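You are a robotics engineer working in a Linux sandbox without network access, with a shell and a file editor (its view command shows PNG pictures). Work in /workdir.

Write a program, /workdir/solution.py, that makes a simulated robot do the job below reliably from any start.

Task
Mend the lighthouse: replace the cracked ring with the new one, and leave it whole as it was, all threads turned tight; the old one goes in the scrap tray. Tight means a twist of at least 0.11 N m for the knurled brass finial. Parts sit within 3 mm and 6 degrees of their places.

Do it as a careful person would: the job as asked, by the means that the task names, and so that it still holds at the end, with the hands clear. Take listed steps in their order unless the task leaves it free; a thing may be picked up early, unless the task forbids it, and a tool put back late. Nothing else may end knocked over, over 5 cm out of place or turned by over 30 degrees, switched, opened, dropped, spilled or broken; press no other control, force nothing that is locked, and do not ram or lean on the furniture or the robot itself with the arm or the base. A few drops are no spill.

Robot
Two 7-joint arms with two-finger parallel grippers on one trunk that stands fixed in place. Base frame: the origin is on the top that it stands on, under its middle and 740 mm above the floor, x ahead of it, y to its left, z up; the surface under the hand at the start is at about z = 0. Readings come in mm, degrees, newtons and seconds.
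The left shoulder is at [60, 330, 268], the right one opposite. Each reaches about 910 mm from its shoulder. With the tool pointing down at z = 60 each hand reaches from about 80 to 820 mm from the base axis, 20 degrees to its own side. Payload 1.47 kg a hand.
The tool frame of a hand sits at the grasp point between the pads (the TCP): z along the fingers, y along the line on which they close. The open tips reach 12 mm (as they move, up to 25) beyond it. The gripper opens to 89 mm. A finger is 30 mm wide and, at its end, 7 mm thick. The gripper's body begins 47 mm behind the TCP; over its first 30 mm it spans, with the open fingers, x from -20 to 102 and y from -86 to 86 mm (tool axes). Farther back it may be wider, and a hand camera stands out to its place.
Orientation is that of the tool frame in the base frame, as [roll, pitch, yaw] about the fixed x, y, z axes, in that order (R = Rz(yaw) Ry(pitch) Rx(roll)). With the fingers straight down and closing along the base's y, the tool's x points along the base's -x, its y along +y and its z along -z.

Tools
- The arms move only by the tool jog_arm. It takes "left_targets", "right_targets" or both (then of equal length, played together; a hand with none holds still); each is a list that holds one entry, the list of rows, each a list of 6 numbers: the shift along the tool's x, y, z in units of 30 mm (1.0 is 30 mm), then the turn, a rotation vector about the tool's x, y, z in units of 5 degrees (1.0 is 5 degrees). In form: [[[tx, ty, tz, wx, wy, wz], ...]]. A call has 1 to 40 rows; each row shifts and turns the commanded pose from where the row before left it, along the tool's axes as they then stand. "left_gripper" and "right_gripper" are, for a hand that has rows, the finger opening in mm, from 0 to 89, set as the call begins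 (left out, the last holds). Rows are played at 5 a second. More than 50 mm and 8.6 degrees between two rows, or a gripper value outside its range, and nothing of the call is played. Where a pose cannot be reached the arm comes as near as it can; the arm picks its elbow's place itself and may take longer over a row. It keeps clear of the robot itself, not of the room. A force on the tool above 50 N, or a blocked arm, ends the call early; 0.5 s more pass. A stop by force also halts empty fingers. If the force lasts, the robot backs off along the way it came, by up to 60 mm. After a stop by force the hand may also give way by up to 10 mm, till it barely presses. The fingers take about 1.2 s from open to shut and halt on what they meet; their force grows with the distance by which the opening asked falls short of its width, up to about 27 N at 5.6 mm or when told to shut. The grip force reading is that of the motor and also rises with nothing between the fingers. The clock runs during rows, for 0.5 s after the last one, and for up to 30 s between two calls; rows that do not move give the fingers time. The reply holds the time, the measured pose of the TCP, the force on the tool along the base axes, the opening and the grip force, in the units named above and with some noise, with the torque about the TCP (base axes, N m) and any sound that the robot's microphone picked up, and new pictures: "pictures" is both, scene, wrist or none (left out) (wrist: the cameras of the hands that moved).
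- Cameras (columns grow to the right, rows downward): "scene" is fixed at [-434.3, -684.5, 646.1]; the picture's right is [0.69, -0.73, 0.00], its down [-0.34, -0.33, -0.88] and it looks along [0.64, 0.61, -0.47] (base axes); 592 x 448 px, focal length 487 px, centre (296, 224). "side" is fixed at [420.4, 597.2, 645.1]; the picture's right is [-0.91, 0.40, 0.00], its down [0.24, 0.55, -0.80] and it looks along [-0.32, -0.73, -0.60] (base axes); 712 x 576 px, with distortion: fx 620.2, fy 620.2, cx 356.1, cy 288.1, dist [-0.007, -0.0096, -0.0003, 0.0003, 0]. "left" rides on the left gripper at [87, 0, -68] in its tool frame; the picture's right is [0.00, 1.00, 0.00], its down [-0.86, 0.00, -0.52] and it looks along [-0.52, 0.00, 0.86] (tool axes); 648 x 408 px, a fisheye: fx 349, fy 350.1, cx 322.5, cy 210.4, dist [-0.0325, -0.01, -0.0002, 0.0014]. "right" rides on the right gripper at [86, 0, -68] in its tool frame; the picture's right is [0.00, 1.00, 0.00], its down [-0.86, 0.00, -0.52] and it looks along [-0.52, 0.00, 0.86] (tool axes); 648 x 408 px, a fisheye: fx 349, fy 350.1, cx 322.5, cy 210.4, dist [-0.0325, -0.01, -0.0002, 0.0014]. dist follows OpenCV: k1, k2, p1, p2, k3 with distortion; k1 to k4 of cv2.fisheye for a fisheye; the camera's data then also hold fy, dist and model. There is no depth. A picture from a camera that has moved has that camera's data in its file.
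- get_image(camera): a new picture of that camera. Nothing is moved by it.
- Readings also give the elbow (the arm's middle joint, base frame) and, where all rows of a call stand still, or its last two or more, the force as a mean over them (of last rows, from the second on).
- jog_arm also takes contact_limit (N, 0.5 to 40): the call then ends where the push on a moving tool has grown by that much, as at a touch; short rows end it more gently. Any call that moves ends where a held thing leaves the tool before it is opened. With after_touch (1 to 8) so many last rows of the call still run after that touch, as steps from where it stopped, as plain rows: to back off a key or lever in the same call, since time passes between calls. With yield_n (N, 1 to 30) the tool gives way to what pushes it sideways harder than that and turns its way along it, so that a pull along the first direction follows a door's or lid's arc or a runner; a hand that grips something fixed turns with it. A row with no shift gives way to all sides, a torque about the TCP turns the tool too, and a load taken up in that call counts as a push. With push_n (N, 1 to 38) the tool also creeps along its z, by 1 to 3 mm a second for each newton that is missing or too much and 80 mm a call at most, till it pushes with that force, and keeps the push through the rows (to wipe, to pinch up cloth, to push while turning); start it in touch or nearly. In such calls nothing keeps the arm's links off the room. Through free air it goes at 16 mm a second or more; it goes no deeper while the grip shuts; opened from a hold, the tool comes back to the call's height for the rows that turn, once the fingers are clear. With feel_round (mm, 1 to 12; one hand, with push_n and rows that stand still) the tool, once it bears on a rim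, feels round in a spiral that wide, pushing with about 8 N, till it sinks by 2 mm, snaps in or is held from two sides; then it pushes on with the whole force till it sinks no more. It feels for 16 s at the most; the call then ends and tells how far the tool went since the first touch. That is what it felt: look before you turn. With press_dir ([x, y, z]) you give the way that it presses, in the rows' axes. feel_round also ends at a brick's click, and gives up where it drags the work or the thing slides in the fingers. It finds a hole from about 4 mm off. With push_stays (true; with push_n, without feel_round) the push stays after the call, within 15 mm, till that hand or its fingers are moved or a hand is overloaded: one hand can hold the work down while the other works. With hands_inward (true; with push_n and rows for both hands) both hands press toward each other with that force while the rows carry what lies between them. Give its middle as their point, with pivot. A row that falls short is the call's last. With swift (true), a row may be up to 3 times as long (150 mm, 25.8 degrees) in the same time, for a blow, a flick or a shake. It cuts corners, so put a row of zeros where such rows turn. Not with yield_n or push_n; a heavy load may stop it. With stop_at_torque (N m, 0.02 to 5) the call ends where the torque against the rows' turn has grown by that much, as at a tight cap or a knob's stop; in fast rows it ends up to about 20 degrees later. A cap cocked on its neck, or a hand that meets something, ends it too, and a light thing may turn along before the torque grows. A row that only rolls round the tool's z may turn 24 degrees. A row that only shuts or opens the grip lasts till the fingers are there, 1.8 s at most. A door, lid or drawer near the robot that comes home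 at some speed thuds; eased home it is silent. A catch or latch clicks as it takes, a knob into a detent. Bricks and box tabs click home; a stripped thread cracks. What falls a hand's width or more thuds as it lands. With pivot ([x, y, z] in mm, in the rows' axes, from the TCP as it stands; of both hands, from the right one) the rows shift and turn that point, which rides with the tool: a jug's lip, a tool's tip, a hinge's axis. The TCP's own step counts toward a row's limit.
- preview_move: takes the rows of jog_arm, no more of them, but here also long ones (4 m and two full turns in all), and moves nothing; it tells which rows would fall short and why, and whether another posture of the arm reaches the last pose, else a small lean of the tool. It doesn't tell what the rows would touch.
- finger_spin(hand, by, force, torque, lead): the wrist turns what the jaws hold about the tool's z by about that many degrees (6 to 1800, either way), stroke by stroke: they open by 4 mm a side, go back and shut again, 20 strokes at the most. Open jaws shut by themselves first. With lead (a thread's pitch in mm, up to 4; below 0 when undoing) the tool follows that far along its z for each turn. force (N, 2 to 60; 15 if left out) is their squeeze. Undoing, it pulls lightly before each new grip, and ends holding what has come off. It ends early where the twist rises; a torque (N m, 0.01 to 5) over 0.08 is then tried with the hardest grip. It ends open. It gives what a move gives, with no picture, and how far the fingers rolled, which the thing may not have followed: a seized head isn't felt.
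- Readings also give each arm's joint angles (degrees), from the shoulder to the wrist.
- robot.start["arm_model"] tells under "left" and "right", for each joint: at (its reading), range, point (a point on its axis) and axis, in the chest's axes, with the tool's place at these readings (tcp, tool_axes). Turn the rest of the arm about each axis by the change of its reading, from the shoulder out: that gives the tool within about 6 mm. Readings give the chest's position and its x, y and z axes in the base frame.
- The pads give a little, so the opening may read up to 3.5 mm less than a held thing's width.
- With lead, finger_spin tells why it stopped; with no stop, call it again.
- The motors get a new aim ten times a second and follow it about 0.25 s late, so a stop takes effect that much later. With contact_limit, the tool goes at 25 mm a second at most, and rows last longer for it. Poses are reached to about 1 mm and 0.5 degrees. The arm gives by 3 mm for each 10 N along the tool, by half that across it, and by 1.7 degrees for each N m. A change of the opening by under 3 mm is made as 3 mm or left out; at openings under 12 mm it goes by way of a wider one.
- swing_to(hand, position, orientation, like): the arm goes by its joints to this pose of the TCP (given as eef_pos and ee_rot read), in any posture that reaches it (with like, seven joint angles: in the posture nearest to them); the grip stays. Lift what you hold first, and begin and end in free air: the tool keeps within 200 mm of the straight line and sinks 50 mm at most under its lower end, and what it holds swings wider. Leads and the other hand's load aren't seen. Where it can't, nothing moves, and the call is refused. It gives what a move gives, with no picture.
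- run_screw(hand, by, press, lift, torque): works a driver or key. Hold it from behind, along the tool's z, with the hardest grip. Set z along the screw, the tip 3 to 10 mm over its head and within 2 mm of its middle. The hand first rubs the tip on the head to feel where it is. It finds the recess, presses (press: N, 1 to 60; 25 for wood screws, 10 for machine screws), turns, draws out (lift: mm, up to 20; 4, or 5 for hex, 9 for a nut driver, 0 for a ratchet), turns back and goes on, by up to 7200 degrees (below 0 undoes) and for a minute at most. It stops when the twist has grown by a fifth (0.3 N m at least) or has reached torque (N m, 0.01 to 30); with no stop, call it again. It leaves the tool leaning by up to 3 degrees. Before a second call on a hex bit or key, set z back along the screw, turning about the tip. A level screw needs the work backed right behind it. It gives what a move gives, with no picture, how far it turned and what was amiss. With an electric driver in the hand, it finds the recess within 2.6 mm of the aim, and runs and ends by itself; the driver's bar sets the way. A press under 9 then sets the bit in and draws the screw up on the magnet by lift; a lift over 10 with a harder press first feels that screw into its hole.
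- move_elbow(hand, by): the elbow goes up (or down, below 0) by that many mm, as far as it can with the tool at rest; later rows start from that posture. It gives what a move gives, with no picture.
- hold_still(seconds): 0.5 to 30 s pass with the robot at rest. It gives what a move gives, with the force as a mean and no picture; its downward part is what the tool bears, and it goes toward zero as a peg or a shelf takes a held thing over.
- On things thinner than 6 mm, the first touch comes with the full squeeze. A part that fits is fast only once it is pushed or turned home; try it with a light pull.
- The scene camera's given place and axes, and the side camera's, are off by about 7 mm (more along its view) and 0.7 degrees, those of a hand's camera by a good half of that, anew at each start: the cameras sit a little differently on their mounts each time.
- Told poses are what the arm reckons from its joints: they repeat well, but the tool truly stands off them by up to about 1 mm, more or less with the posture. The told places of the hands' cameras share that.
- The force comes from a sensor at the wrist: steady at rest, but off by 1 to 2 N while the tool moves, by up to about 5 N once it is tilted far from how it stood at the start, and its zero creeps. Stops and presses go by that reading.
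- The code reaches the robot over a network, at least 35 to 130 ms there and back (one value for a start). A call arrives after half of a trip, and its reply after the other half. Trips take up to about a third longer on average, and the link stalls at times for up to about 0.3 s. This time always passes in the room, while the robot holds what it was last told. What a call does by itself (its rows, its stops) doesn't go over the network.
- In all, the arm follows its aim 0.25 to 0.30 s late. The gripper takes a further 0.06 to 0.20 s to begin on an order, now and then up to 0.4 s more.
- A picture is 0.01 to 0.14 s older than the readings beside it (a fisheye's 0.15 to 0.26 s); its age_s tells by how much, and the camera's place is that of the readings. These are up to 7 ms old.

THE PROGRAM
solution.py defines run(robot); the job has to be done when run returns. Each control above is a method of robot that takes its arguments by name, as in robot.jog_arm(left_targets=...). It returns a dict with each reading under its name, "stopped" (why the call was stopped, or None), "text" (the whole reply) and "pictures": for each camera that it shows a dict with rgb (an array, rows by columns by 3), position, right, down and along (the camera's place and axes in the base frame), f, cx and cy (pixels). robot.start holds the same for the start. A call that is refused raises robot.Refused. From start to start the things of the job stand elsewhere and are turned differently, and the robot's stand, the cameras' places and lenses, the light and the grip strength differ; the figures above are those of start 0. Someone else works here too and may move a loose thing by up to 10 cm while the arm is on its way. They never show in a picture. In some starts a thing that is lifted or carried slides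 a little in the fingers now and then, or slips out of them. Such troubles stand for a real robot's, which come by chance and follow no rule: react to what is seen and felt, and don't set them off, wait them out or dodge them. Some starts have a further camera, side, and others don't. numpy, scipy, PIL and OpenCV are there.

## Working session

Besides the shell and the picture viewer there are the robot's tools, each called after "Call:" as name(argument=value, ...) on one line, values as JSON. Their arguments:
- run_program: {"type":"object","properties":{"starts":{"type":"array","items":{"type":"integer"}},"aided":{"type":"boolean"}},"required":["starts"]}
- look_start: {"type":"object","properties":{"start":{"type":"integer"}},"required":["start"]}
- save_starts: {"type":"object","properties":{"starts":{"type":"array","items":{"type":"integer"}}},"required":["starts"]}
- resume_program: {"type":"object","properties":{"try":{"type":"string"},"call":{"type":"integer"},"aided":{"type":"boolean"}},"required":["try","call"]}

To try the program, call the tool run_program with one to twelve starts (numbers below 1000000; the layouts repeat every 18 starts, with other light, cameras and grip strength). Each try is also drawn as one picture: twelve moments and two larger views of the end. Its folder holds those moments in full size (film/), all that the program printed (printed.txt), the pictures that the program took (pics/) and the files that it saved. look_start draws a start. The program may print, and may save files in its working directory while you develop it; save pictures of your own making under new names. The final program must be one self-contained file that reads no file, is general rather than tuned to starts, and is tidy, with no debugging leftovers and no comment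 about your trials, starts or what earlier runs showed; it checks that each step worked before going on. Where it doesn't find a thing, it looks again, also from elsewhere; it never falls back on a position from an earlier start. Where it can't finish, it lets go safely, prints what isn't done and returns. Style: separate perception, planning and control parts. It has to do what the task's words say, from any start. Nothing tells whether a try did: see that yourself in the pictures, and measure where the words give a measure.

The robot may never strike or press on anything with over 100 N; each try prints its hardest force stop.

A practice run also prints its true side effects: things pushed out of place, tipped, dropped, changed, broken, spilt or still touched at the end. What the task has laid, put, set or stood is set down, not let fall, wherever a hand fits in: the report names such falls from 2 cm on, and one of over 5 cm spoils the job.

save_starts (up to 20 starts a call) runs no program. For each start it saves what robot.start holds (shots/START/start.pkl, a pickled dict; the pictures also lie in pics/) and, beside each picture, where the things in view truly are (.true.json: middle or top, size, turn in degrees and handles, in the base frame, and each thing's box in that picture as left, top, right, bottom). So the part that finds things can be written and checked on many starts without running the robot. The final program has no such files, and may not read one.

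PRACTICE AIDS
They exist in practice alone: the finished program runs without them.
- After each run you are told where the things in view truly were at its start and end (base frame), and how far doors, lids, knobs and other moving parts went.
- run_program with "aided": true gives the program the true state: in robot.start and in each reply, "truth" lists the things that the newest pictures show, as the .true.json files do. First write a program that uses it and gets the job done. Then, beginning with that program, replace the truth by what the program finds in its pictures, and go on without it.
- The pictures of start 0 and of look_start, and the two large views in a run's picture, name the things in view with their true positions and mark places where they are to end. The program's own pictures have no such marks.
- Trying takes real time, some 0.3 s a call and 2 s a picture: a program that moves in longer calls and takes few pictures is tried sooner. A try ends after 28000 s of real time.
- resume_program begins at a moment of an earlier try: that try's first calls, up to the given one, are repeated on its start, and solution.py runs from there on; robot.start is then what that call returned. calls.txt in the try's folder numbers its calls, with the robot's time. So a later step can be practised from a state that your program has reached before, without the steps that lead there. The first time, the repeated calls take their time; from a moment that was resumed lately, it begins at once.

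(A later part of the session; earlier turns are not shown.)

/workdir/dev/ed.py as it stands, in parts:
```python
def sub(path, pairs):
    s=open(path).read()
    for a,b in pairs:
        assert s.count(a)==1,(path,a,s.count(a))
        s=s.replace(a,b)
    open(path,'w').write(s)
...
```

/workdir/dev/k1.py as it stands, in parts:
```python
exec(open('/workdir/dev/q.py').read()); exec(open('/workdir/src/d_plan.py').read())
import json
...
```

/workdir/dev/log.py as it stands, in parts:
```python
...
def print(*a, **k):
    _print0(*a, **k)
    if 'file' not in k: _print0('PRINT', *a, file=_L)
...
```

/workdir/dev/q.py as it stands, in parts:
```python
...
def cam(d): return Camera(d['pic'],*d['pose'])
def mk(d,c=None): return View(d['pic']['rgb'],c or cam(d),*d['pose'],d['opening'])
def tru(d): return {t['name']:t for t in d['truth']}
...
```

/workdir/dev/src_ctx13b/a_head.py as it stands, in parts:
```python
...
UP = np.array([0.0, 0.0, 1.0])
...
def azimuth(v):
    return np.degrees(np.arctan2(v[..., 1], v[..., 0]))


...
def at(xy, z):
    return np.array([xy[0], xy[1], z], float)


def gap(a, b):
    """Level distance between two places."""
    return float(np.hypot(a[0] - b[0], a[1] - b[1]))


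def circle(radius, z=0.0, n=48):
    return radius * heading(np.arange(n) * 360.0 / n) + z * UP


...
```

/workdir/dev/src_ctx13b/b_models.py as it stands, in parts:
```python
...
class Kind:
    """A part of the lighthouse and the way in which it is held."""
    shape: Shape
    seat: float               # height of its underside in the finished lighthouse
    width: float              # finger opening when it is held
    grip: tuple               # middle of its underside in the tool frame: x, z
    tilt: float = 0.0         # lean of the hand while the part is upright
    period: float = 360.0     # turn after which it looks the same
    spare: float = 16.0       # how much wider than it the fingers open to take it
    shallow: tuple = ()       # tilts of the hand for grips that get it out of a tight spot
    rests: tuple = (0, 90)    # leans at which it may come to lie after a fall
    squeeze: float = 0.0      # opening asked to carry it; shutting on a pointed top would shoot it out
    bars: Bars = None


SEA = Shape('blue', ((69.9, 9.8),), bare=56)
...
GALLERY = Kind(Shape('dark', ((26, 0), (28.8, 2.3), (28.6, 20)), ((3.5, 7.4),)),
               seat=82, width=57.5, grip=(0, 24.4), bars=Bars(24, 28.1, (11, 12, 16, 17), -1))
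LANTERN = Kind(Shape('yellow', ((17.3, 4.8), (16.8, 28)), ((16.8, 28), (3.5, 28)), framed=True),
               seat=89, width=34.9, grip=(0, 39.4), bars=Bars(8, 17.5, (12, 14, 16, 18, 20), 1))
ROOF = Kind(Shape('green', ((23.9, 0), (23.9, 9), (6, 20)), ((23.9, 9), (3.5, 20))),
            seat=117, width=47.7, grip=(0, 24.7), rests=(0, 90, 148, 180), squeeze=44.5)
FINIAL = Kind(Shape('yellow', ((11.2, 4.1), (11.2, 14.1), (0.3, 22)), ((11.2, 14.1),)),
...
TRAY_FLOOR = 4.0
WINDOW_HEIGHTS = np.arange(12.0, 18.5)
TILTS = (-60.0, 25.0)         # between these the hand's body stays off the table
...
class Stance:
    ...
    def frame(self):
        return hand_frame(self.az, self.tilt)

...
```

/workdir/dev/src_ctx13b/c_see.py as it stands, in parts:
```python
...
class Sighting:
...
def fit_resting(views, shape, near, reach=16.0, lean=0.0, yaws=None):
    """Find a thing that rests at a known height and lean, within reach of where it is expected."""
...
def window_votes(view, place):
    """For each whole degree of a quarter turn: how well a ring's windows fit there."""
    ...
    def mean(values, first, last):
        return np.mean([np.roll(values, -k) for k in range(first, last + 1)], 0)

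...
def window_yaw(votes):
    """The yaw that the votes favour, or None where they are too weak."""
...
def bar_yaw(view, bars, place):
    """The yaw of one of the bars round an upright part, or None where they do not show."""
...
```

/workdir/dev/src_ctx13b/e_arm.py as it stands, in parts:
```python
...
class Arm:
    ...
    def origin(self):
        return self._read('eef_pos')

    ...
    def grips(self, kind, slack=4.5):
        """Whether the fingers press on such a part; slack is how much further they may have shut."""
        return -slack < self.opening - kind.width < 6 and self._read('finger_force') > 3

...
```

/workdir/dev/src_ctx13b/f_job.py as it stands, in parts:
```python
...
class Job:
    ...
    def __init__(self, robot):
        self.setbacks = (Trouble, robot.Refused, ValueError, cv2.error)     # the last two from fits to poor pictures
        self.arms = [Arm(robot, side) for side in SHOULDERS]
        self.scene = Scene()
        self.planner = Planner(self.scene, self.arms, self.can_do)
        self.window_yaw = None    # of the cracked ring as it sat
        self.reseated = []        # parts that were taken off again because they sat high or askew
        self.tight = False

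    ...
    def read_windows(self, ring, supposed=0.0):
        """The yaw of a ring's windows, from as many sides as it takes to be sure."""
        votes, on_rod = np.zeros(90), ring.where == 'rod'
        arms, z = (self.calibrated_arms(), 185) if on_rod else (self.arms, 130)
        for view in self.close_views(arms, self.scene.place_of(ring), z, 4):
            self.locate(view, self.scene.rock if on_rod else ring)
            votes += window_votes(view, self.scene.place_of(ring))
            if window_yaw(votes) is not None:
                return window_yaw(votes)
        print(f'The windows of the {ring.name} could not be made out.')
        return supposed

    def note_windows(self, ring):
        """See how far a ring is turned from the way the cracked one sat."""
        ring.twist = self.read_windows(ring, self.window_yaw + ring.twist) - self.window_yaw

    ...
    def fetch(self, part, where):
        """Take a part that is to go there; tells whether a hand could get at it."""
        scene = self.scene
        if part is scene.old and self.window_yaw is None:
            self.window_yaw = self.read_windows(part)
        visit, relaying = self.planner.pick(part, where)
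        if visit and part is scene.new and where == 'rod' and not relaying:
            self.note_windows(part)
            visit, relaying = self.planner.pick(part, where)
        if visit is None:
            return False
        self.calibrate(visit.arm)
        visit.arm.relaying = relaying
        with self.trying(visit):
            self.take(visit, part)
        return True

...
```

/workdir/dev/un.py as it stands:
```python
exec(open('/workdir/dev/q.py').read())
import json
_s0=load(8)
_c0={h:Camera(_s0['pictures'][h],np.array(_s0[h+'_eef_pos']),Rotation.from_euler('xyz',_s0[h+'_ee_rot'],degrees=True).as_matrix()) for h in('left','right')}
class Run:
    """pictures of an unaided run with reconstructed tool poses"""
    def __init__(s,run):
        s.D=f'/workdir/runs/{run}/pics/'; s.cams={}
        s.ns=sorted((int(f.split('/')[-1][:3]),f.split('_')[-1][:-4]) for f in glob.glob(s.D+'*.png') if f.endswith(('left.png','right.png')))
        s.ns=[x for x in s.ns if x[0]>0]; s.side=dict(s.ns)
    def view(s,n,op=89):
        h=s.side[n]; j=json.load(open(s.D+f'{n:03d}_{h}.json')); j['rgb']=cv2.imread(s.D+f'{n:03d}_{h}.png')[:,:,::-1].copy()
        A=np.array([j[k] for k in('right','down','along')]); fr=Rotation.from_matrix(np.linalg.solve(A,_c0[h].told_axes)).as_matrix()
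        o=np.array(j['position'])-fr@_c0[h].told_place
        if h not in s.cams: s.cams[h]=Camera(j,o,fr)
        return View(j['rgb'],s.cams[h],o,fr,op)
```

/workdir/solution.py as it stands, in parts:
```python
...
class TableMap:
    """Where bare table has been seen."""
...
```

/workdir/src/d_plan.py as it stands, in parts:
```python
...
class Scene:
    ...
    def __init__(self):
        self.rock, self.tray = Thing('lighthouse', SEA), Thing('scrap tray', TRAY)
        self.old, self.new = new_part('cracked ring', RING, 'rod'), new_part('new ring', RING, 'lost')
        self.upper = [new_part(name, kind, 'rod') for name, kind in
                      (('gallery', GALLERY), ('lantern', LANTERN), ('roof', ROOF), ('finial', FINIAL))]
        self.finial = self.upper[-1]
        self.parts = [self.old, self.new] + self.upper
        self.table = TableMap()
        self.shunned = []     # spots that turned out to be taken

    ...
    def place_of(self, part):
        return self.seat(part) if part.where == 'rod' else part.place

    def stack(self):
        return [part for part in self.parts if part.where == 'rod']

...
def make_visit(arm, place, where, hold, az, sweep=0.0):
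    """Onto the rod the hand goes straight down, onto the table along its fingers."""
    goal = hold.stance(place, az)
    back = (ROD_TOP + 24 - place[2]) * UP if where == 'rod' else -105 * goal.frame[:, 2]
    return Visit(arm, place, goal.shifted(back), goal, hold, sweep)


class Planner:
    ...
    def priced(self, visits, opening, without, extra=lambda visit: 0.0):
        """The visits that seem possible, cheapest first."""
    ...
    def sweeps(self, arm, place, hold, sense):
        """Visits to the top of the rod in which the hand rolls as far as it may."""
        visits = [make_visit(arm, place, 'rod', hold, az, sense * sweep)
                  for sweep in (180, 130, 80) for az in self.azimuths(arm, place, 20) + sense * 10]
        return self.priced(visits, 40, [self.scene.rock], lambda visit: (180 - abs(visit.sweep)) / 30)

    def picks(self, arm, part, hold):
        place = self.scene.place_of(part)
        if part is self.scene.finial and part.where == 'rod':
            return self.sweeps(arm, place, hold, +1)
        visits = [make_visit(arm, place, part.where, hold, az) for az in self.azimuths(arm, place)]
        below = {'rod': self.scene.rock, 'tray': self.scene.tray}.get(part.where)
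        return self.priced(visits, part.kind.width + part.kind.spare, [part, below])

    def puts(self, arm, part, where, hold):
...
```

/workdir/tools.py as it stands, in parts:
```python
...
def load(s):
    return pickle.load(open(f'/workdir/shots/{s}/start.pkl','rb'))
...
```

Call:
run_program(starts=[261,262,263,264,265,266,267,268,269,270,271,272])

```text
start 261: the program ran to its end; ended at 744 s after 393 calls; force stops 0; side effects: none; picture: runs/072_start261/film.png
truly, at the start (base frame, mm): new ring middle [124.0, 21.0, 15.0], turned 125.0 degrees; railed gallery middle [190.0, -100.0, 92.0], turned -90.0 degrees; lighthouse lantern middle [190.0, -100.0, 103.0], turned -90.0 degrees; lighthouse roof middle [190.0, -100.0, 127.0], turned -90.0 degrees; knurled brass finial middle [190.0, -100.0, 148.0], turned -90.0 degrees; cracked ring middle [190.0, -100.0, 67.0], turned -90.0 degrees; mayak scrap top [250.0, 236.0, 4.0], turned -119.0 degrees; leaflet middle [456.0, -409.0, 133.0], turned -104.0 degrees; scrap tray middle [250.0, 236.0, 13.0], turned -119.0 degrees; lighthouse rock middle [190.0, -100.0, 73.0], turned -90.0 degrees; glue bottle middle [595.0, 300.0, 60.0], turned -90.0 degrees
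truly, at the end (base frame, mm): new ring middle [189.0, -100.0, 67.0], turned 1.0 degrees; railed gallery middle [190.0, -100.0, 92.0], turned -90.0 degrees; lighthouse lantern middle [190.0, -101.0, 103.0], turned -89.0 degrees; lighthouse roof middle [190.0, -100.0, 127.0], turned -89.0 degrees; knurled brass finial middle [190.0, -100.0, 148.0], turned 81.0 degrees; cracked ring middle [250.0, 236.0, 19.0], turned 87.0 degrees; mayak scrap top [250.0, 236.0, 4.0], turned -119.0 degrees; leaflet middle [456.0, -409.0, 133.0], turned -104.0 degrees; glue bottle middle [595.0, 300.0, 60.0], turned -90.0 degrees; paint pot middle [585.0, 400.0, 26.0], turned -60.0 degrees; scrap tray middle [250.0, 236.0, 13.0], turned -119.0 degrees
The finial bore a twist of 0.15 N m.
The lighthouse is mended.

start 262: the program ran to its end; ended at 1139 s after 661 calls; force stops 0; side effects: none; picture: runs/072_start262/film.png
truly, at the start (base frame, mm): new ring middle [244.0, 142.0, 15.0], turned 5.0 degrees; railed gallery middle [290.0, 276.0, 92.0], turned 45.0 degrees; lighthouse lantern middle [290.0, 276.0, 103.0], turned 45.0 degrees; lighthouse roof middle [290.0, 276.0, 127.0], turned 45.0 degrees; knurled brass finial middle [290.0, 276.0, 148.0], turned 45.0 degrees; cracked ring middle [290.0, 276.0, 67.0], turned 45.0 degrees; mayak scrap top [70.0, 156.0, 4.0], turned 27.0 degrees; leaflet middle [381.0, 675.0, 133.0], turned 60.0 degrees; lighthouse rock middle [290.0, 276.0, 73.0], turned 45.0 degrees
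truly, at the end (base frame, mm): new ring middle [291.0, 276.0, 67.0], turned 45.0 degrees; railed gallery middle [291.0, 276.0, 92.0], turned 48.0 degrees; lighthouse lantern middle [290.0, 276.0, 103.0], turned 1.0 degrees; lighthouse roof middle [290.0, 276.0, 127.0], turned 51.0 degrees; knurled brass finial middle [290.0, 276.0, 148.0], turned -141.0 degrees; cracked ring middle [72.0, 157.0, 19.0], turned -178.0 degrees; mayak scrap top [70.0, 156.0, 4.0], turned 27.0 degrees; leaflet middle [381.0, 675.0, 133.0], turned 60.0 degrees
Trying again: the cracked ring is not where it was.
Trying again: the gallery did not look seated.
Trying again: the lantern has left the fingers.
Trying again: the lantern did not look seated.
The finial bore a twist of 0.15 N m.
The lighthouse is mended.

start 263: the program ran to its end; ended at 828 s after 460 calls; force stops 0; side effects: none; picture: runs/072_start263/film.png
truly, at the start (base frame, mm): new ring middle [267.0, 54.0, 15.0], turned 136.0 degrees; railed gallery middle [240.0, -50.0, 92.0], turned -90.0 degrees; lighthouse lantern middle [240.0, -50.0, 103.0], turned -90.0 degrees; lighthouse roof middle [240.0, -50.0, 127.0], turned -90.0 degrees; knurled brass finial middle [240.0, -50.0, 148.0], turned -90.0 degrees; cracked ring middle [240.0, -50.0, 67.0], turned -90.0 degrees; mayak scrap top [134.0, 123.0, 4.0], turned -108.0 degrees; leaflet middle [471.0, -277.0, 133.0], turned -99.0 degrees; lighthouse rock middle [240.0, -50.0, 73.0], turned -90.0 degrees
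truly, at the end (base frame, mm): new ring middle [241.0, -50.0, 67.0], turned 91.0 degrees; railed gallery middle [241.0, -50.0, 92.0], turned -89.0 degrees; lighthouse lantern middle [241.0, -49.0, 103.0], turned -89.0 degrees; lighthouse roof middle [240.0, -50.0, 127.0], turned -83.0 degrees; knurled brass finial middle [240.0, -50.0, 148.0], turned -111.0 degrees; cracked ring middle [134.0, 123.0, 19.0], turned -167.0 degrees; mayak scrap top [134.0, 123.0, 4.0], turned -108.0 degrees; leaflet middle [471.0, -277.0, 133.0], turned -99.0 degrees; glue bottle middle [645.0, 350.0, 60.0], turned -90.0 degrees
Trying again: the gallery is not where it was.
Trying again: the lantern did not look seated.
Trying again: the finial has left the fingers.
The finial bore a twist of 0.15 N m.
The lighthouse is mended.

start 264: the program ran to its end; ended at 770 s after 401 calls; force stops 0; side effects: none; picture: runs/072_start264/film.png
truly, at the start (base frame, mm): new ring middle [142.0, 13.0, 15.0], turned -152.0 degrees; railed gallery middle [190.0, -100.0, 92.0], turned -90.0 degrees; lighthouse lantern middle [190.0, -100.0, 103.0], turned -90.0 degrees; lighthouse roof middle [190.0, -100.0, 127.0], turned -90.0 degrees; knurled brass finial middle [190.0, -100.0, 148.0], turned -90.0 degrees; cracked ring middle [190.0, -100.0, 67.0], turned -90.0 degrees; mayak scrap top [288.0, 227.0, 4.0], turned -96.0 degrees; leaflet middle [513.0, -259.0, 133.0], turned -79.0 degrees; lighthouse rock middle [190.0, -100.0, 73.0], turned -90.0 degrees
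truly, at the end (base frame, mm): new ring middle [191.0, -101.0, 67.0], turned 90.0 degrees; railed gallery middle [191.0, -101.0, 92.0], turned -88.0 degrees; lighthouse lantern middle [190.0, -101.0, 103.0], turned -97.0 degrees; lighthouse roof middle [190.0, -100.0, 127.0], turned -88.0 degrees; knurled brass finial middle [190.0, -101.0, 148.0], turned 51.0 degrees; cracked ring middle [287.0, 227.0, 19.0], turned 56.0 degrees; mayak scrap top [288.0, 227.0, 4.0], turned -96.0 degrees; leaflet middle [513.0, -259.0, 133.0], turned -79.0 degrees; glue bottle middle [595.0, 300.0, 60.0], turned -90.0 degrees; paint pot middle [585.0, 400.0, 26.0], turned -60.0 degrees; scrap tray middle [288.0, 227.0, 13.0], turned -96.0 degrees
The finial bore a twist of 0.15 N m.
The lighthouse is mended.

start 265: the program ran to its end; ended at 758 s after 412 calls; force stops 0; side effects: none; picture: runs/072_start265/film.png
truly, at the start (base frame, mm): new ring middle [106.0, 68.0, 15.0], turned -168.0 degrees; railed gallery middle [190.0, -50.0, 92.0], turned -90.0 degrees; lighthouse lantern middle [190.0, -50.0, 103.0], turned -90.0 degrees; lighthouse roof middle [190.0, -50.0, 127.0], turned -90.0 degrees; knurled brass finial middle [190.0, -50.0, 148.0], turned -90.0 degrees; cracked ring middle [190.0, -50.0, 67.0], turned -90.0 degrees; mayak scrap top [266.0, 168.0, 4.0], turned -59.0 degrees; scrap tray middle [266.0, 168.0, 13.0], turned -59.0 degrees; glue bottle middle [595.0, 350.0, 60.0], turned -90.0 degrees; leaflet middle [491.0, -230.0, 133.0], turned -108.0 degrees; paint pot middle [585.0, 450.0, 26.0], turned -60.0 degrees; lighthouse rock middle [190.0, -50.0, 73.0], turned -90.0 degrees
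truly, at the end (base frame, mm): new ring middle [190.0, -51.0, 67.0], turned -88.0 degrees; railed gallery middle [189.0, -50.0, 92.0], turned -91.0 degrees; lighthouse lantern middle [189.0, -50.0, 103.0], turned -90.0 degrees; lighthouse roof middle [190.0, -50.0, 127.0], turned -90.0 degrees; knurled brass finial middle [190.0, -50.0, 148.0], turned 79.0 degrees; cracked ring middle [264.0, 167.0, 19.0], turned -134.0 degrees; mayak scrap top [266.0, 168.0, 4.0], turned -59.0 degrees; leaflet middle [491.0, -230.0, 133.0], turned -108.0 degrees; glue bottle middle [595.0, 350.0, 60.0], turned -90.0 degrees; paint pot middle [585.0, 450.0, 26.0], turned -60.0 degrees
Trying again: the gallery is not where it was.
The finial bore a twist of 0.15 N m.
The lighthouse is mended.

start 266: the program ran to its end; ended at 722 s after 372 calls; force stops 0; side effects: none; picture: runs/072_start266/film.png
truly, at the start (base frame, mm): new ring middle [126.0, 61.0, 15.0], turned -158.0 degrees; railed gallery middle [190.0, -100.0, 92.0], turned -90.0 degrees; lighthouse lantern middle [190.0, -100.0, 103.0], turned -90.0 degrees; lighthouse roof middle [190.0, -100.0, 127.0], turned -90.0 degrees; knurled brass finial middle [190.0, -100.0, 148.0], turned -90.0 degrees; cracked ring middle [190.0, -100.0, 67.0], turned -90.0 degrees; mayak scrap top [317.0, 170.0, 4.0], turned -53.0 degrees; leaflet middle [490.0, -311.0, 133.0], turned -108.0 degrees; lighthouse rock middle [190.0, -100.0, 73.0], turned -90.0 degrees; scrap tray middle [317.0, 170.0, 13.0], turned -53.0 degrees
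truly, at the end (base frame, mm): new ring middle [190.0, -100.0, 67.0], turned -90.0 degrees; railed gallery middle [190.0, -101.0, 92.0], turned -90.0 degrees; lighthouse lantern middle [190.0, -100.0, 103.0], turned -90.0 degrees; lighthouse roof middle [190.0, -101.0, 127.0], turned -90.0 degrees; knurled brass finial middle [190.0, -100.0, 148.0], turned 82.0 degrees; cracked ring middle [318.0, 169.0, 19.0], turned -146.0 degrees; mayak scrap top [317.0, 170.0, 4.0], turned -53.0 degrees; leaflet middle [490.0, -311.0, 133.0], turned -108.0 degrees; glue bottle middle [595.0, 300.0, 60.0], turned -90.0 degrees; paint pot middle [585.0, 400.0, 26.0], turned -60.0 degrees; scrap tray middle [317.0, 170.0, 13.0], turned -53.0 degrees
The finial bore a twist of 0.15 N m.
The lighthouse is mended.

start 267: the program ran to its end; ended at 705 s after 374 calls; force stops 0; side effects: none; picture: runs/072_start267/film.png
truly, at the start (base frame, mm): new ring middle [140.0, 67.0, 15.0], turned -4.0 degrees; railed gallery middle [190.0, -100.0, 92.0], turned -90.0 degrees; lighthouse lantern middle [190.0, -100.0, 103.0], turned -90.0 degrees; lighthouse roof middle [190.0, -100.0, 127.0], turned -90.0 degrees; knurled brass finial middle [190.0, -100.0, 148.0], turned -90.0 degrees; cracked ring middle [190.0, -100.0, 67.0], turned -90.0 degrees; mayak scrap top [309.0, 123.0, 4.0], turned -57.0 degrees; leaflet middle [524.0, -293.0, 133.0], turned -94.0 degrees; scrap tray middle [309.0, 123.0, 13.0], turned -57.0 degrees; lighthouse rock middle [190.0, -100.0, 73.0], turned -90.0 degrees; glue bottle middle [595.0, 300.0, 60.0], turned -90.0 degrees
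truly, at the end (base frame, mm): new ring middle [190.0, -100.0, 67.0], turned 1.0 degrees; railed gallery middle [190.0, -100.0, 92.0], turned -89.0 degrees; lighthouse lantern middle [190.0, -100.0, 103.0], turned -89.0 degrees; lighthouse roof middle [190.0, -100.0, 127.0], turned -89.0 degrees; knurled brass finial middle [190.0, -100.0, 148.0], turned -178.0 degrees; cracked ring middle [309.0, 123.0, 19.0], turned -148.0 degrees; mayak scrap top [309.0, 123.0, 4.0], turned -57.0 degrees; leaflet middle [524.0, -293.0, 133.0], turned -94.0 degrees; glue bottle middle [595.0, 300.0, 60.0], turned -90.0 degrees; paint pot middle [585.0, 400.0, 26.0], turned -60.0 degrees
The finial bore a twist of 0.15 N m.
The lighthouse is mended.

start 268: the program ran to its end; ended at 689 s after 371 calls; force stops 0; side effects: none; picture: runs/072_start268/film.png
truly, at the start (base frame, mm): new ring middle [285.0, 103.0, 15.0], turned -78.0 degrees; railed gallery middle [240.0, -50.0, 92.0], turned -90.0 degrees; lighthouse lantern middle [240.0, -50.0, 103.0], turned -90.0 degrees; lighthouse roof middle [240.0, -50.0, 127.0], turned -90.0 degrees; knurled brass finial middle [240.0, -50.0, 148.0], turned -90.0 degrees; cracked ring middle [240.0, -50.0, 67.0], turned -90.0 degrees; mayak scrap top [142.0, 134.0, 4.0], turned -81.0 degrees; leaflet middle [528.0, -284.0, 133.0], turned -95.0 degrees; scrap tray middle [142.0, 134.0, 13.0], turned -81.0 degrees; lighthouse rock middle [240.0, -50.0, 73.0], turned -90.0 degrees
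truly, at the end (base frame, mm): new ring middle [240.0, -50.0, 67.0], turned -178.0 degrees; railed gallery middle [240.0, -50.0, 92.0], turned -90.0 degrees; lighthouse lantern middle [240.0, -51.0, 103.0], turned -91.0 degrees; lighthouse roof middle [240.0, -50.0, 127.0], turned -90.0 degrees; knurled brass finial middle [240.0, -50.0, 148.0], turned -95.0 degrees; cracked ring middle [143.0, 133.0, 19.0], turned -161.0 degrees; mayak scrap top [142.0, 134.0, 4.0], turned -81.0 degrees; leaflet middle [528.0, -284.0, 133.0], turned -95.0 degrees; glue bottle middle [645.0, 350.0, 60.0], turned -90.0 degrees
The finial bore a twist of 0.15 N m.
The lighthouse is mended.

start 269: the program ran to its end; ended at 754 s after 384 calls; force stops 0; side effects: none; picture: runs/072_start269/film.png
truly, at the start (base frame, mm): new ring middle [244.0, 77.0, 15.0], turned -56.0 degrees; railed gallery middle [240.0, -50.0, 92.0], turned -90.0 degrees; lighthouse lantern middle [240.0, -50.0, 103.0], turned -90.0 degrees; lighthouse roof middle [240.0, -50.0, 127.0], turned -90.0 degrees; knurled brass finial middle [240.0, -50.0, 148.0], turned -90.0 degrees; cracked ring middle [240.0, -50.0, 67.0], turned -90.0 degrees; mayak scrap top [220.0, 241.0, 4.0], turned -97.0 degrees; leaflet middle [462.0, -241.0, 133.0], turned -100.0 degrees; scrap tray middle [220.0, 241.0, 13.0], turned -97.0 degrees; glue bottle middle [645.0, 350.0, 60.0], turned -90.0 degrees; lighthouse rock middle [240.0, -50.0, 73.0], turned -90.0 degrees; paint pot middle [635.0, 450.0, 26.0], turned -60.0 degrees
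truly, at the end (base frame, mm): new ring middle [240.0, -51.0, 67.0], turned -88.0 degrees; railed gallery middle [240.0, -49.0, 92.0], turned -90.0 degrees; lighthouse lantern middle [240.0, -49.0, 103.0], turned -90.0 degrees; lighthouse roof middle [240.0, -49.0, 127.0], turned -90.0 degrees; knurled brass finial middle [240.0, -50.0, 148.0], turned -97.0 degrees; cracked ring middle [221.0, 242.0, 19.0], turned -146.0 degrees; mayak scrap top [220.0, 241.0, 4.0], turned -97.0 degrees; leaflet middle [462.0, -241.0, 133.0], turned -100.0 degrees; glue bottle middle [645.0, 350.0, 60.0], turned -90.0 degrees; scrap tray middle [220.0, 241.0, 13.0], turned -97.0 degrees
Trying again: the lantern is not where it was.
The finial bore a twist of 0.15 N m.
The lighthouse is mended.

start 270: the program ran to its end; ended at 879 s after 461 calls; force stops 0; side effects: none; picture: runs/072_start270/film.png
truly, at the start (base frame, mm): new ring middle [93.0, -13.0, 15.0], turned -164.0 degrees; railed gallery middle [140.0, -150.0, 92.0], turned -90.0 degrees; lighthouse lantern middle [140.0, -150.0, 103.0], turned -90.0 degrees; lighthouse roof middle [140.0, -150.0, 127.0], turned -90.0 degrees; knurled brass finial middle [140.0, -150.0, 148.0], turned -90.0 degrees; cracked ring middle [140.0, -150.0, 67.0], turned -90.0 degrees; mayak scrap top [106.0, 160.0, 4.0], turned -55.0 degrees; leaflet middle [464.0, -373.0, 133.0], turned -101.0 degrees; lighthouse rock middle [140.0, -150.0, 73.0], turned -90.0 degrees
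truly, at the end (base frame, mm): new ring middle [140.0, -150.0, 67.0], turned -90.0 degrees; railed gallery middle [141.0, -150.0, 92.0], turned -90.0 degrees; lighthouse lantern middle [141.0, -149.0, 103.0], turned -91.0 degrees; lighthouse roof middle [140.0, -150.0, 127.0], turned -90.0 degrees; knurled brass finial middle [140.0, -150.0, 148.0], turned -40.0 degrees; cracked ring middle [107.0, 159.0, 19.0], turned 136.0 degrees; mayak scrap top [106.0, 160.0, 4.0], turned -55.0 degrees; leaflet middle [464.0, -373.0, 133.0], turned -101.0 degrees; paint pot middle [535.0, 350.0, 26.0], turned -60.0 degrees; glue bottle middle [545.0, 250.0, 60.0], turned -90.0 degrees
The finial bore a twist of 0.15 N m.
The lighthouse is mended.

start 271: the program ran to its end; ended at 724 s after 396 calls; force stops 0; side effects: none; picture: runs/072_start271/film.png
truly, at the start (base frame, mm): new ring middle [136.0, -13.0, 15.0], turned -21.0 degrees; railed gallery middle [190.0, -100.0, 92.0], turned -90.0 degrees; lighthouse lantern middle [190.0, -100.0, 103.0], turned -90.0 degrees; lighthouse roof middle [190.0, -100.0, 127.0], turned -90.0 degrees; knurled brass finial middle [190.0, -100.0, 148.0], turned -90.0 degrees; cracked ring middle [190.0, -100.0, 67.0], turned -90.0 degrees; mayak scrap top [98.0, 125.0, 4.0], turned 166.0 degrees; leaflet middle [508.0, -251.0, 133.0], turned -99.0 degrees; glue bottle middle [595.0, 300.0, 60.0], turned -90.0 degrees
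truly, at the end (base frame, mm): new ring middle [189.0, -100.0, 67.0], turned -90.0 degrees; railed gallery middle [190.0, -101.0, 92.0], turned -90.0 degrees; lighthouse lantern middle [190.0, -100.0, 103.0], turned -89.0 degrees; lighthouse roof middle [190.0, -99.0, 127.0], turned -89.0 degrees; knurled brass finial middle [190.0, -100.0, 148.0], turned 82.0 degrees; cracked ring middle [96.0, 126.0, 19.0], turned 136.0 degrees; mayak scrap top [98.0, 125.0, 4.0], turned 166.0 degrees; leaflet middle [508.0, -251.0, 133.0], turned -99.0 degrees; glue bottle middle [595.0, 300.0, 60.0], turned -90.0 degrees; paint pot middle [585.0, 400.0, 26.0], turned -60.0 degrees
The finial bore a twist of 0.15 N m.
The lighthouse is mended.

start 272: the program ran to its end; ended at 689 s after 361 calls; force stops 0; side effects: none; picture: runs/072_start272/film.png
truly, at the start (base frame, mm): new ring middle [103.0, 112.0, 15.0], turned 68.0 degrees; railed gallery middle [219.0, 134.0, 92.0], turned 45.0 degrees; lighthouse lantern middle [219.0, 134.0, 103.0], turned 45.0 degrees; lighthouse roof middle [219.0, 134.0, 127.0], turned 45.0 degrees; knurled brass finial middle [219.0, 134.0, 148.0], turned 45.0 degrees; cracked ring middle [219.0, 134.0, 67.0], turned 45.0 degrees; mayak scrap top [107.0, -166.0, 4.0], turned 65.0 degrees; leaflet middle [378.0, 495.0, 133.0], turned 50.0 degrees; lighthouse rock middle [219.0, 134.0, 73.0], turned 45.0 degrees
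truly, at the end (base frame, mm): new ring middle [219.0, 135.0, 67.0], turned 46.0 degrees; railed gallery middle [219.0, 134.0, 92.0], turned 45.0 degrees; lighthouse lantern middle [220.0, 134.0, 103.0], turned 45.0 degrees; lighthouse roof middle [219.0, 135.0, 127.0], turned 45.0 degrees; knurled brass finial middle [219.0, 134.0, 148.0], turned 42.0 degrees; cracked ring middle [108.0, -167.0, 19.0], turned 176.0 degrees; mayak scrap top [107.0, -166.0, 4.0], turned 65.0 degrees; leaflet middle [378.0, 495.0, 133.0], turned 50.0 degrees
The finial bore a twist of 0.15 N m.
The lighthouse is mended.
```

```bash
cd /workdir && cat > dev/q70.py <<'P'
import glob,pickle,numpy as np,os
NAME={'roof':'lighthouse roof','lantern':'lighthouse lantern','gallery':'railed gallery','new ring':'new ring','cracked ring':'cracked ring'}
def az(fr): 
    v=np.cross([0,0,1],fr[:,1]); return np.degrees(np.arctan2(v[1],v[0]))
wrap=lambda a,p=360:(a+p/2)%p-p/2
rows=[]
for d in sorted(glob.glob('runs/0[2-9]*_start*')):
    fs=sorted(glob.glob(d+'/shot_*.pkl'))
    prev=None
    for f in fs:
        try: s=pickle.load(open(f,'rb'))
        except Exception: continue
        T={t['name']:t for t in s['truth']}
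        if s.get('part') in NAME and prev is not None and not prev[0].get('part') and 'take' in prev[0]['tag']:
            n=NAME[s['part']]
            if n in T and n in prev[1] and (prev[1][n].get('tilt') or 0)<3 and (T[n].get('tilt') or 0)<6:
                b=prev[1][n]['yaw']-az(prev[0]['pose'][1]); a=T[n]['yaw']-az(s['pose'][1])
                rows.append((s['part'],d[5:],os.path.basename(f),wrap(b),wrap(a-b),prev[1][n]['centre'][2]>40))
        prev=(s,T)
pickle.dump(rows,open('dev/grips.pkl','wb'))
for p in NAME:
    r=[x for x in rows if x[0]==p]; d=np.array([x[4] for x in r]); rod=np.array([x[5] for x in r])
    print(p,len(r),'rod: n',rod.sum(),'>3:',(abs(d[rod])>3).sum(),'table: n',(~rod).sum(),'>3:',(abs(d[~rod])>3).sum())
P
python3 dev/q70.py; python3 -c "import matplotlib; print(matplotlib.__version__)"
```

```text
roof 208 rod: n 109 >3: 6 table: n 99 >3: 5
lantern 205 rod: n 108 >3: 3 table: n 97 >3: 6
gallery 207 rod: n 106 >3: 7 table: n 101 >3: 4
new ring 135 rod: n 2 >3: 0 table: n 133 >3: 2
cracked ring 131 rod: n 105 >3: 0 table: n 26 >3: 0Traceback (most recent call last):
  File "<string>", line 1, in <module>
    import matplotlib; print(matplotlib.__version__)
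    ^^^^^^^^^^^^^^^^^
ModuleNotFoundError: No module named 'matplotlib'
```

```bash
cd /workdir && cat > dev/q71.py <<'P'
import pickle,numpy as np,cv2
rows=pickle.load(open('dev/grips.pkl','rb'))
wrap=lambda a,p=360:(a+p/2)%p-p/2
ims=[]
for p in ('roof','lantern','gallery'):
    r=[x for x in rows if x[0]==p and abs(x[4])<15]; b=np.array([x[3] for x in r]); d=np.array([x[4] for x in r]); rod=np.array([x[5] for x in r])
    best=sorted(((abs(np.mean(d*np.exp(1j*n*np.radians(b)))),n) for n in range(2,66,2)),reverse=True)[:4]
    print(p,[(n,round(v,2)) for v,n in best]); 
    print('  big',[(x[1],x[2][5:8],round(x[3]),round(x[4]),'rod' if x[5] else 'tab') for x in r if abs(x[4])>3])
    row=[]
    for per in (180,45,360/best[0][1]):
        im=np.full((260,420,3),255,np.uint8); cv2.line(im,(10,130),(410,130),(200,200,200))
        for bb,dd,rr in zip(b,d,rod): cv2.circle(im,(int(10+400*(bb%per)/per),int(130-10*dd)),2,(0,0,200) if rr else (200,0,0),-1)
        cv2.putText(im,f'{p} mod {per:.2f}',(10,20),0,0.6,(0,0,0)); row.append(im)
    ims.append(np.hstack(row))
cv2.imwrite('dev/grips.png',np.vstack(ims))
P
python3 dev/q71.py
```

```text
roof [(16, np.float64(0.3)), (24, np.float64(0.29)), (26, np.float64(0.29)), (30, np.float64(0.27))]
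  big [('026_start17', '011', -26, -7, 'rod'), ('027_start108', '047', -156, 5, 'tab'), ('029_start1', '013', -17, 4, 'rod'), ('029_start110', '012', -25, -5, 'rod'), ('029_start118', '055', -24, -9, 'tab'), ('029_start124', '039', -24, -6, 'tab'), ('034_start155', '013', -25, -5, 'rod'), ('037_start166', '047', -26, -6, 'tab'), ('051_start189', '013', -17, 4, 'rod'), ('070_start254', '013', -26, -6, 'rod'), ('070_start258', '068', -96, -5, 'tab')]
lantern [(16, np.float64(0.28)), (56, np.float64(0.26)), (12, np.float64(0.25)), (2, np.float64(0.25))]
  big [('030_start135', '015', -17, 3, 'rod'), ('030_start137', '016', -25, -5, 'rod'), ('033_start151', '015', -22, 6, 'rod'), ('034_start151', '060', -42, 8, 'tab'), ('036_start174', '040', -16, 3, 'tab'), ('036_start175', '037', -19, 5, 'tab'), ('048_start204', '051', -95, -3, 'tab'), ('051_start208', '046', -25, -4, 'tab'), ('068_start241', '039', -22, 7, 'tab')]
gallery [(16, np.float64(0.29)), (18, np.float64(0.25)), (24, np.float64(0.22)), (30, np.float64(0.21))]
  big [('023_start13', '018', -155, 5, 'rod'), ('026_start15', '017', -17, 3, 'rod'), ('027_start117', '017', -17, 4, 'rod'), ('029_start110', '031', -26, -6, 'tab'), ('030_start137', '032', 5, 3, 'tab'), ('030_start140', '033', -17, 4, 'tab'), ('033_start146', '021', -26, -5, 'rod'), ('036_start168', '021', -96, -3, 'rod'), ('036_start171', '032', -17, 4, 'tab'), ('051_start202', '018', -25, -4, 'rod'), ('070_start260', '022', -159, -4, 'rod')]
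```

View /workdir/dev/grips.png

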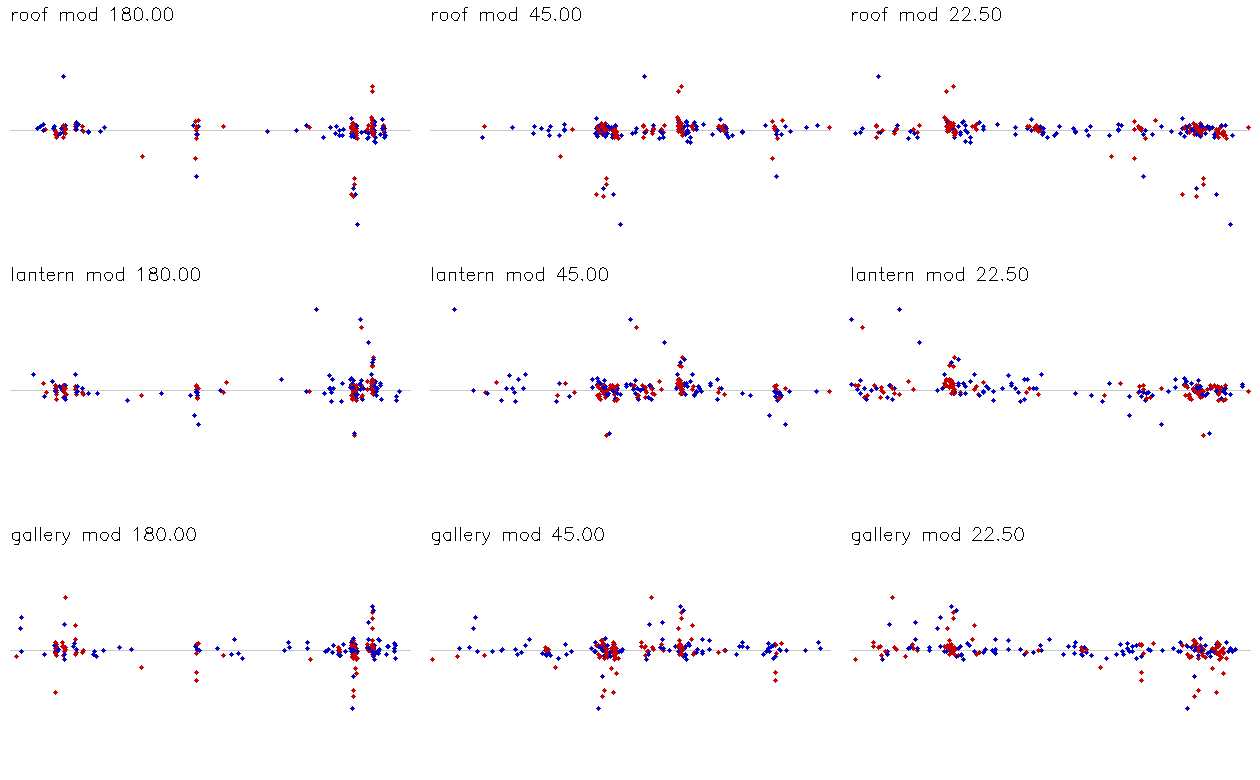

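```bash
cd /workdir && cat > dev/q72.py <<'P'
import glob,pickle,numpy as np,os
N=['new ring','railed gallery','lighthouse lantern','lighthouse roof']
wrap=lambda a,p=360:(a+p/2)%p-p/2
A=[];B=[]
for d in sorted(glob.glob('runs/0[2-9]*_start*')):
    fs=sorted(glob.glob(d+'/shot_*.pkl')); S=[]
    for f in fs:
        try: s=pickle.load(open(f,'rb'))
        except Exception: continue
        S.append((s['tag'],s.get('part'),{t['name']:t for t in s['truth']}))
    def ok(T,names=N): return all(n in T and T[n]['centre'][2]>60 for n in names)
    a=[T for tag,p,T in S if p=='finial' and 'aim' in tag and ok(T)]
    b=[T for tag,p,T in S if 'tighten' in tag and ok(T)]
    if a and len(b)>1:
        ch=[int(wrap(b[-1][n]['yaw']-a[-1][n]['yaw'])) for n in N]; A.append(ch)
        if max(map(abs,ch))>=3: print('tighten',d[5:],ch,'first turn',[int(wrap(b[0][n]['yaw']-a[-1][n]['yaw'])) for n in N])
    a=[T for tag,p,T in S if 'calibrate' in tag and ok(T,N[1:])]
    b=[T for tag,p,T in S if 'take' in tag and ok(T,N[1:]) and 'knurled brass finial' in T and T['knurled brass finial']['centre'][2]<30]
    if a and b:
        ch=[int(wrap(b[0][n]['yaw']-a[0][n]['yaw'])) for n in N[1:]]; B.append(ch)
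        if max(map(abs,ch))>=2: print('undo',d[5:],ch)
A=np.array(A);B=np.array(B);print(len(A),A.mean(0).round(2),A.std(0).round(2),len(B),B.mean(0).round(2),B.std(0).round(2))
P
python3 dev/q72.py; cat dev/q.py | head -20
cat > dev/q73.py <<'P'
exec(open('/workdir/dev/un.py').read())
R=Run(sys.argv[1]); foot=at((float(sys.argv[2]),float(sys.argv[3])),0)
for n,h in R.ns:
    v=R.view(n,50)
    if gap(v.origin,foot)<12 and v.origin[2]<230:
        f=fit_resting([v],SEA,foot,16).place
        y=bar_yaw(v,LANTERN.bars,at(f,89))
        print(n,h[0],v.origin.round(),'az',round(float(azimuth(np.cross(UP,v.frame[:,1])))),None if y is None else round(float(y),1))
P
python3 dev/q73.py 072_start264 190 -100
```

```text
tighten 029_start110 [-25, -25, -26, -34] first turn [0, 0, -1, -8]
tighten 029_start120 [-5, -4, -5, -5] first turn [-5, -4, -5, -5]
tighten 029_start128 [-10, -10, -11, -10] first turn [0, 0, 0, 1]
tighten 029_start129 [-5, -5, -5, -5] first turn [-2, -2, -2, -2]
tighten 030_start135 [0, 1, 1, 5] first turn [0, 1, 1, 5]
tighten 036_start168 [-4, -4, -4, -4] first turn [0, 0, -1, -1]
tighten 036_start170 [0, 1, 1, 4] first turn [0, 1, 1, 4]
tighten 037_start169 [0, 0, 1, -3] first turn [0, 0, 1, -3]
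96 [-0.69 -0.66 -0.77 -0.79] [2.83 2.82 2.96 3.76] 112 [0.05 0.05 0.05] [0.23 0.23 0.23]
import sys,time; sys.path.insert(0,'/workdir')
import glob
for f in sorted(glob.glob('/workdir/src/[a-c]_*.py')): exec(open(f).read())
from tools import shots, truth, sheet, load
np.set_printoptions(suppress=True,precision=2,linewidth=200)
def cam(d): return Camera(d['pic'],*d['pose'])
def mk(d,c=None): return View(d['pic']['rgb'],c or cam(d),*d['pose'],d['opening'])
def tru(d): return {t['name']:t for t in d['truth']}
NAMES={'new ring':RING,'cracked ring':RING,'railed gallery':GALLERY,'lighthouse lantern':LANTERN,'lighthouse roof':ROOF,'knurled brass finial':FINIAL}
def draw(v,shape,o,f,img=None,k=3):
    if img is None: img=cv2.resize(v.rgb,None,fx=k,fy=k,interpolation=cv2.INTER_CUBIC)
    t=outline(v,shape,o,f,True)
    for p in v.project(o+t.points@f.T): cv2.circle(img,tuple(np.int32(np.round((p+.5)*k-.5))),1,(255,0,255),-1)
    return img
def crop(v,img,P,w=110,k=3):
    x,y=np.int32(v.project(P)); img=cv2.copyMakeBorder(img,w*k,w*k,w*k,w*k,0)
    return img[y*k:(y+2*w)*k,x*k:(x+2*w)*k]
def paint(v):
    out=np.zeros(v.rgb.shape,np.float32)
    for c,col in dict(red=(255,0,0),yellow=(255,255,0),green=(0,255,0),blue=(0,80,255),dark=(200,0,255),grey=(0,160,160)).items(): out+=v.mask(c)[...,None]*col
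43 l [192. -99. 200.] az -163 None
47 l [191. -97. 200.] az 17 None
51 l [192. -97. 199.] az -73 None
55 l [192. -98. 198.] az -163 None
122 l [ 192. -100.  195.] az -73 -1.0
145 l [ 191. -100.  208.] az -73 0.5
169 l [191. -99. 194.] az -73 None
195 l [188. -92. 199.] az -73 None
263 l [198. -97. 199.] az -153 None
276 l [198. -97. 200.] az -153 None
298 l [ 191. -100.  193.] az -103 None
312 l [ 191. -100.  194.] az -103 None
328 l [ 191. -100.  209.] az -64 None
342 l [191. -98. 209.] az -64 -4.0
357 l [190. -98. 195.] az -73 -4.0
371 l [ 191. -100.  195.] az -73 -3.3
386 l [188. -99. 197.] az 17 -8.1
404 l [ 190. -100.  197.] az 17 None
445 l [ 189. -100.  197.] az 7 -9.8
```

```bash
cd /workdir && cat > dev/q74.py <<'P'
exec(open('/workdir/dev/q.py').read())
import pickle,collections
out=collections.defaultdict(list)
for d in sorted(glob.glob('runs/0[3-9]*_start*'))+sorted(glob.glob('runs/029_start*')):
    S=[]
    for f in sorted(glob.glob(d+'/shot_*.pkl'))[:16]:
        s=pickle.load(open(f,'rb')); S.append(s)
    cal=[s for s in S if 'calibrate' in s['tag']]
    later=[s for s in S if 'take' in s['tag'] and cal and s['side']==cal[0]['side']]
    if not cal or not later: continue
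    for s in cal[:5]:
        T=tru(s)
        if 'cracked ring' not in T or 'railed gallery' not in T or T['railed gallery']['centre'][2]<80: continue
        s['pic']['rgb']=cv2.imdecode(s['pic']['rgb'],1)
        c=cam(s); c.place,c.axes,c.lean,c.tint=later[0]['cam']
        v=mk(s,c); p=at(T['cracked ring']['centre'],52)
        votes=window_votes(v,p); y=window_yaw(votes)
        out[(round(v.origin[2],-2),round(gap(v.origin,p),-2))].append((np.nan if y is None else wrap(y-T['cracked ring']['yaw'],90),votes.max(),d[5:]))
for k,v in out.items():
    e=np.array([x[0] for x in v]); print(k,len(v),'none',np.isnan(e).sum(),'pct',np.nanpercentile(abs(e),[50,90,99,100]),'votes',np.percentile([x[1] for x in v],[0,5,50]),[(x[2],round(x[0],1),round(x[1],2)) for x in v if abs(x[0])>3][:10])
P
python3 dev/q74.py
```

```text
(np.float64(300.0), 0.0) 74 none 71 pct [0.93 1.06 1.08 1.09] votes [0.01 0.01 0.02] []
(np.float64(200.0), 100.0) 79 none 0 pct [0.49 1.36 4.23 5.61] votes [0.41 0.46 0.54] [('029_start110', -5.6, np.float64(0.48)), ('029_start116', -3.0, np.float64(0.57)), ('029_start128', -3.8, np.float64(0.51))]
(np.float64(200.0), 0.0) 237 none 0 pct [ 0.51  1.78 39.71 41.12] votes [0.05 0.09 0.2 ] [('033_start147', 39.3, np.float64(0.08)), ('035_start162', -39.9, np.float64(0.06)), ('037_start147', 39.9, np.float64(0.08)), ('070_start252', -39.4, np.float64(0.09)), ('070_start252', 39.4, np.float64(0.1)), ('029_start110', -37.9, np.float64(0.11)), ('029_start110', 41.1, np.float64(0.09)), ('029_start116', -4.1, np.float64(0.13)), ('029_start126', 38.2, np.float64(0.08)), ('029_start128', -3.6, np.float64(0.05))]
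```

```bash
cd /workdir && cat runs/0[3-7]*/log.txt | grep "   windows" | awk 'NR%2{print $3}' | sort -n | awk '{a[NR]=$1} END{print NR, a[1], a[2], a[3], a[int(NR*.05)], a[int(NR*.1)], a[int(NR*.2)], a[int(NR*.5)]}'
python3 - <<'P'
import sys; sys.path.insert(0,'dev')
from ed import sub
sub('src/b_models.py',[
('''    bars: Bars = None
''','''    faceted: bool = False     # it may turn in the fingers, unless they meet two of its flats
    bars: Bars = None
'''),
('''grip=(0, 24.4), bars=''','''grip=(0, 24.4), faceted=True, bars='''),
('''grip=(0, 39.4), bars=''','''grip=(0, 39.4), faceted=True, bars='''),
('''rests=(0, 90, 148, 180), squeeze=44.5)''','''rests=(0, 90, 148, 180), squeeze=44.5, faceted=True)'''),
('''WINDOW_HEIGHTS =''','''FACET = 22.5                  # the angle that a flat takes up; an edge between two lies over each window
WINDOW_HEIGHTS ='''),
])
sub('src/d_plan.py',[
('''        self.table = TableMap()
''','''        self.facing = None    # the yaw of the cracked ring's windows as it sat
        self.table = TableMap()
'''),
('''    def stack(self):
''','''    def off_flats(self, part, az):
        """How far a hand at this azimuth is turned from meeting a part's flats."""
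        return wrap(az - self.facing - part.twist - FACET / 2, FACET) if part.kind.faceted else 0.0

    def stack(self):
'''),
('''        place = self.scene.place_of(part)
        if part is self.scene.finial and part.where == 'rod':
            return self.sweeps(arm, place, hold, +1)
        visits = [make_visit(arm, place, part.where, hold, az) for az in self.azimuths(arm, place)]
        below = {'rod': self.scene.rock, 'tray': self.scene.tray}.get(part.where)
        return self.priced(visits, part.kind.width + part.kind.spare, [part, below])
''','''        scene, place = self.scene, self.scene.place_of(part)
        if part is scene.finial and part.where == 'rod':
            return self.sweeps(arm, place, hold, +1)
        azimuths = self.azimuths(arm, place)
        azimuths = np.unique(np.round([azimuths, azimuths - scene.off_flats(part, azimuths)], 2))
        visits = [make_visit(arm, place, part.where, hold, az) for az in azimuths]
        below = {'rod': scene.rock, 'tray': scene.tray}.get(part.where)
        return self.priced(visits, part.kind.width + part.kind.spare, [part, below],
                           lambda visit: min(abs(scene.off_flats(part, visit.goal.az)), 3))
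'''),
])
sub('src/f_job.py',[
('''        self.window_yaw = None    # of the cracked ring as it sat
''',''),
('''            if window_yaw(votes) is not None:
                return window_yaw(votes)
        print(f'The windows of the {ring.name} could not be made out.')
        return supposed
''','''            if votes.max() > 0.25:
                break
        yaw = window_yaw(votes)
        if yaw is None:
            print(f'The windows of the {ring.name} could not be made out.')
        return supposed if yaw is None else yaw
'''),
('''self.read_windows(ring, self.window_yaw + ring.twist) - self.window_yaw''','''self.read_windows(ring, self.scene.facing + ring.twist) - self.scene.facing'''),
('''        if part is scene.old and self.window_yaw is None:
            self.window_yaw = self.read_windows(part)
''','''        if part.kind.faceted and scene.facing is None:
            scene.facing = self.read_windows(scene.old)
'''),
])
P
grep -n "window_yaw\|facing" src/*.py | cut -c1-150; ./build.sh; awk 'length>120 {print FILENAME": "FNR}' solution.py; sed -n '/^def wrap/,/^$/p' solution.py; ./build.sh log
```

```text
149 0.154 0.18 0.188 0.243 0.289 0.376 0.516
src/c_see.py:364:    facing = np.sum(unit(heading(angle) + 0.13 * UP) * unit(view.position - points), -1)
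src/c_see.py:365:    weight = (ramp(facing, 0.25, 0.5) * (sample(view.clear, uv) > 0.99)).mean(0)
src/c_see.py:378:def window_yaw(votes):
src/c_see.py:392:    facing = bars.side * heading(angle) @ unit(at(view.position - place, 0))
src/c_see.py:393:    weight = ramp(facing, 0.3, 0.9) * (sample(view.clear, uv).min(0) > 0.99)
src/d_plan.py:57:        self.facing = None    # the yaw of the cracked ring's windows as it sat
src/d_plan.py:69:        return wrap(az - self.facing - part.twist - FACET / 2, FACET) if part.kind.faceted else 0.0
src/f_job.py:248:        yaw = window_yaw(votes)
src/f_job.py:255:        ring.twist = self.read_windows(ring, self.scene.facing + ring.twist) - self.scene.facing
src/f_job.py:293:        if part.kind.faceted and scene.facing is None:
src/f_job.py:294:            scene.facing = self.read_windows(scene.old)
2089 lines
def wrap(angle, period=360.0):
    return (angle + period / 2) % period - period / 2

2191 lines
```

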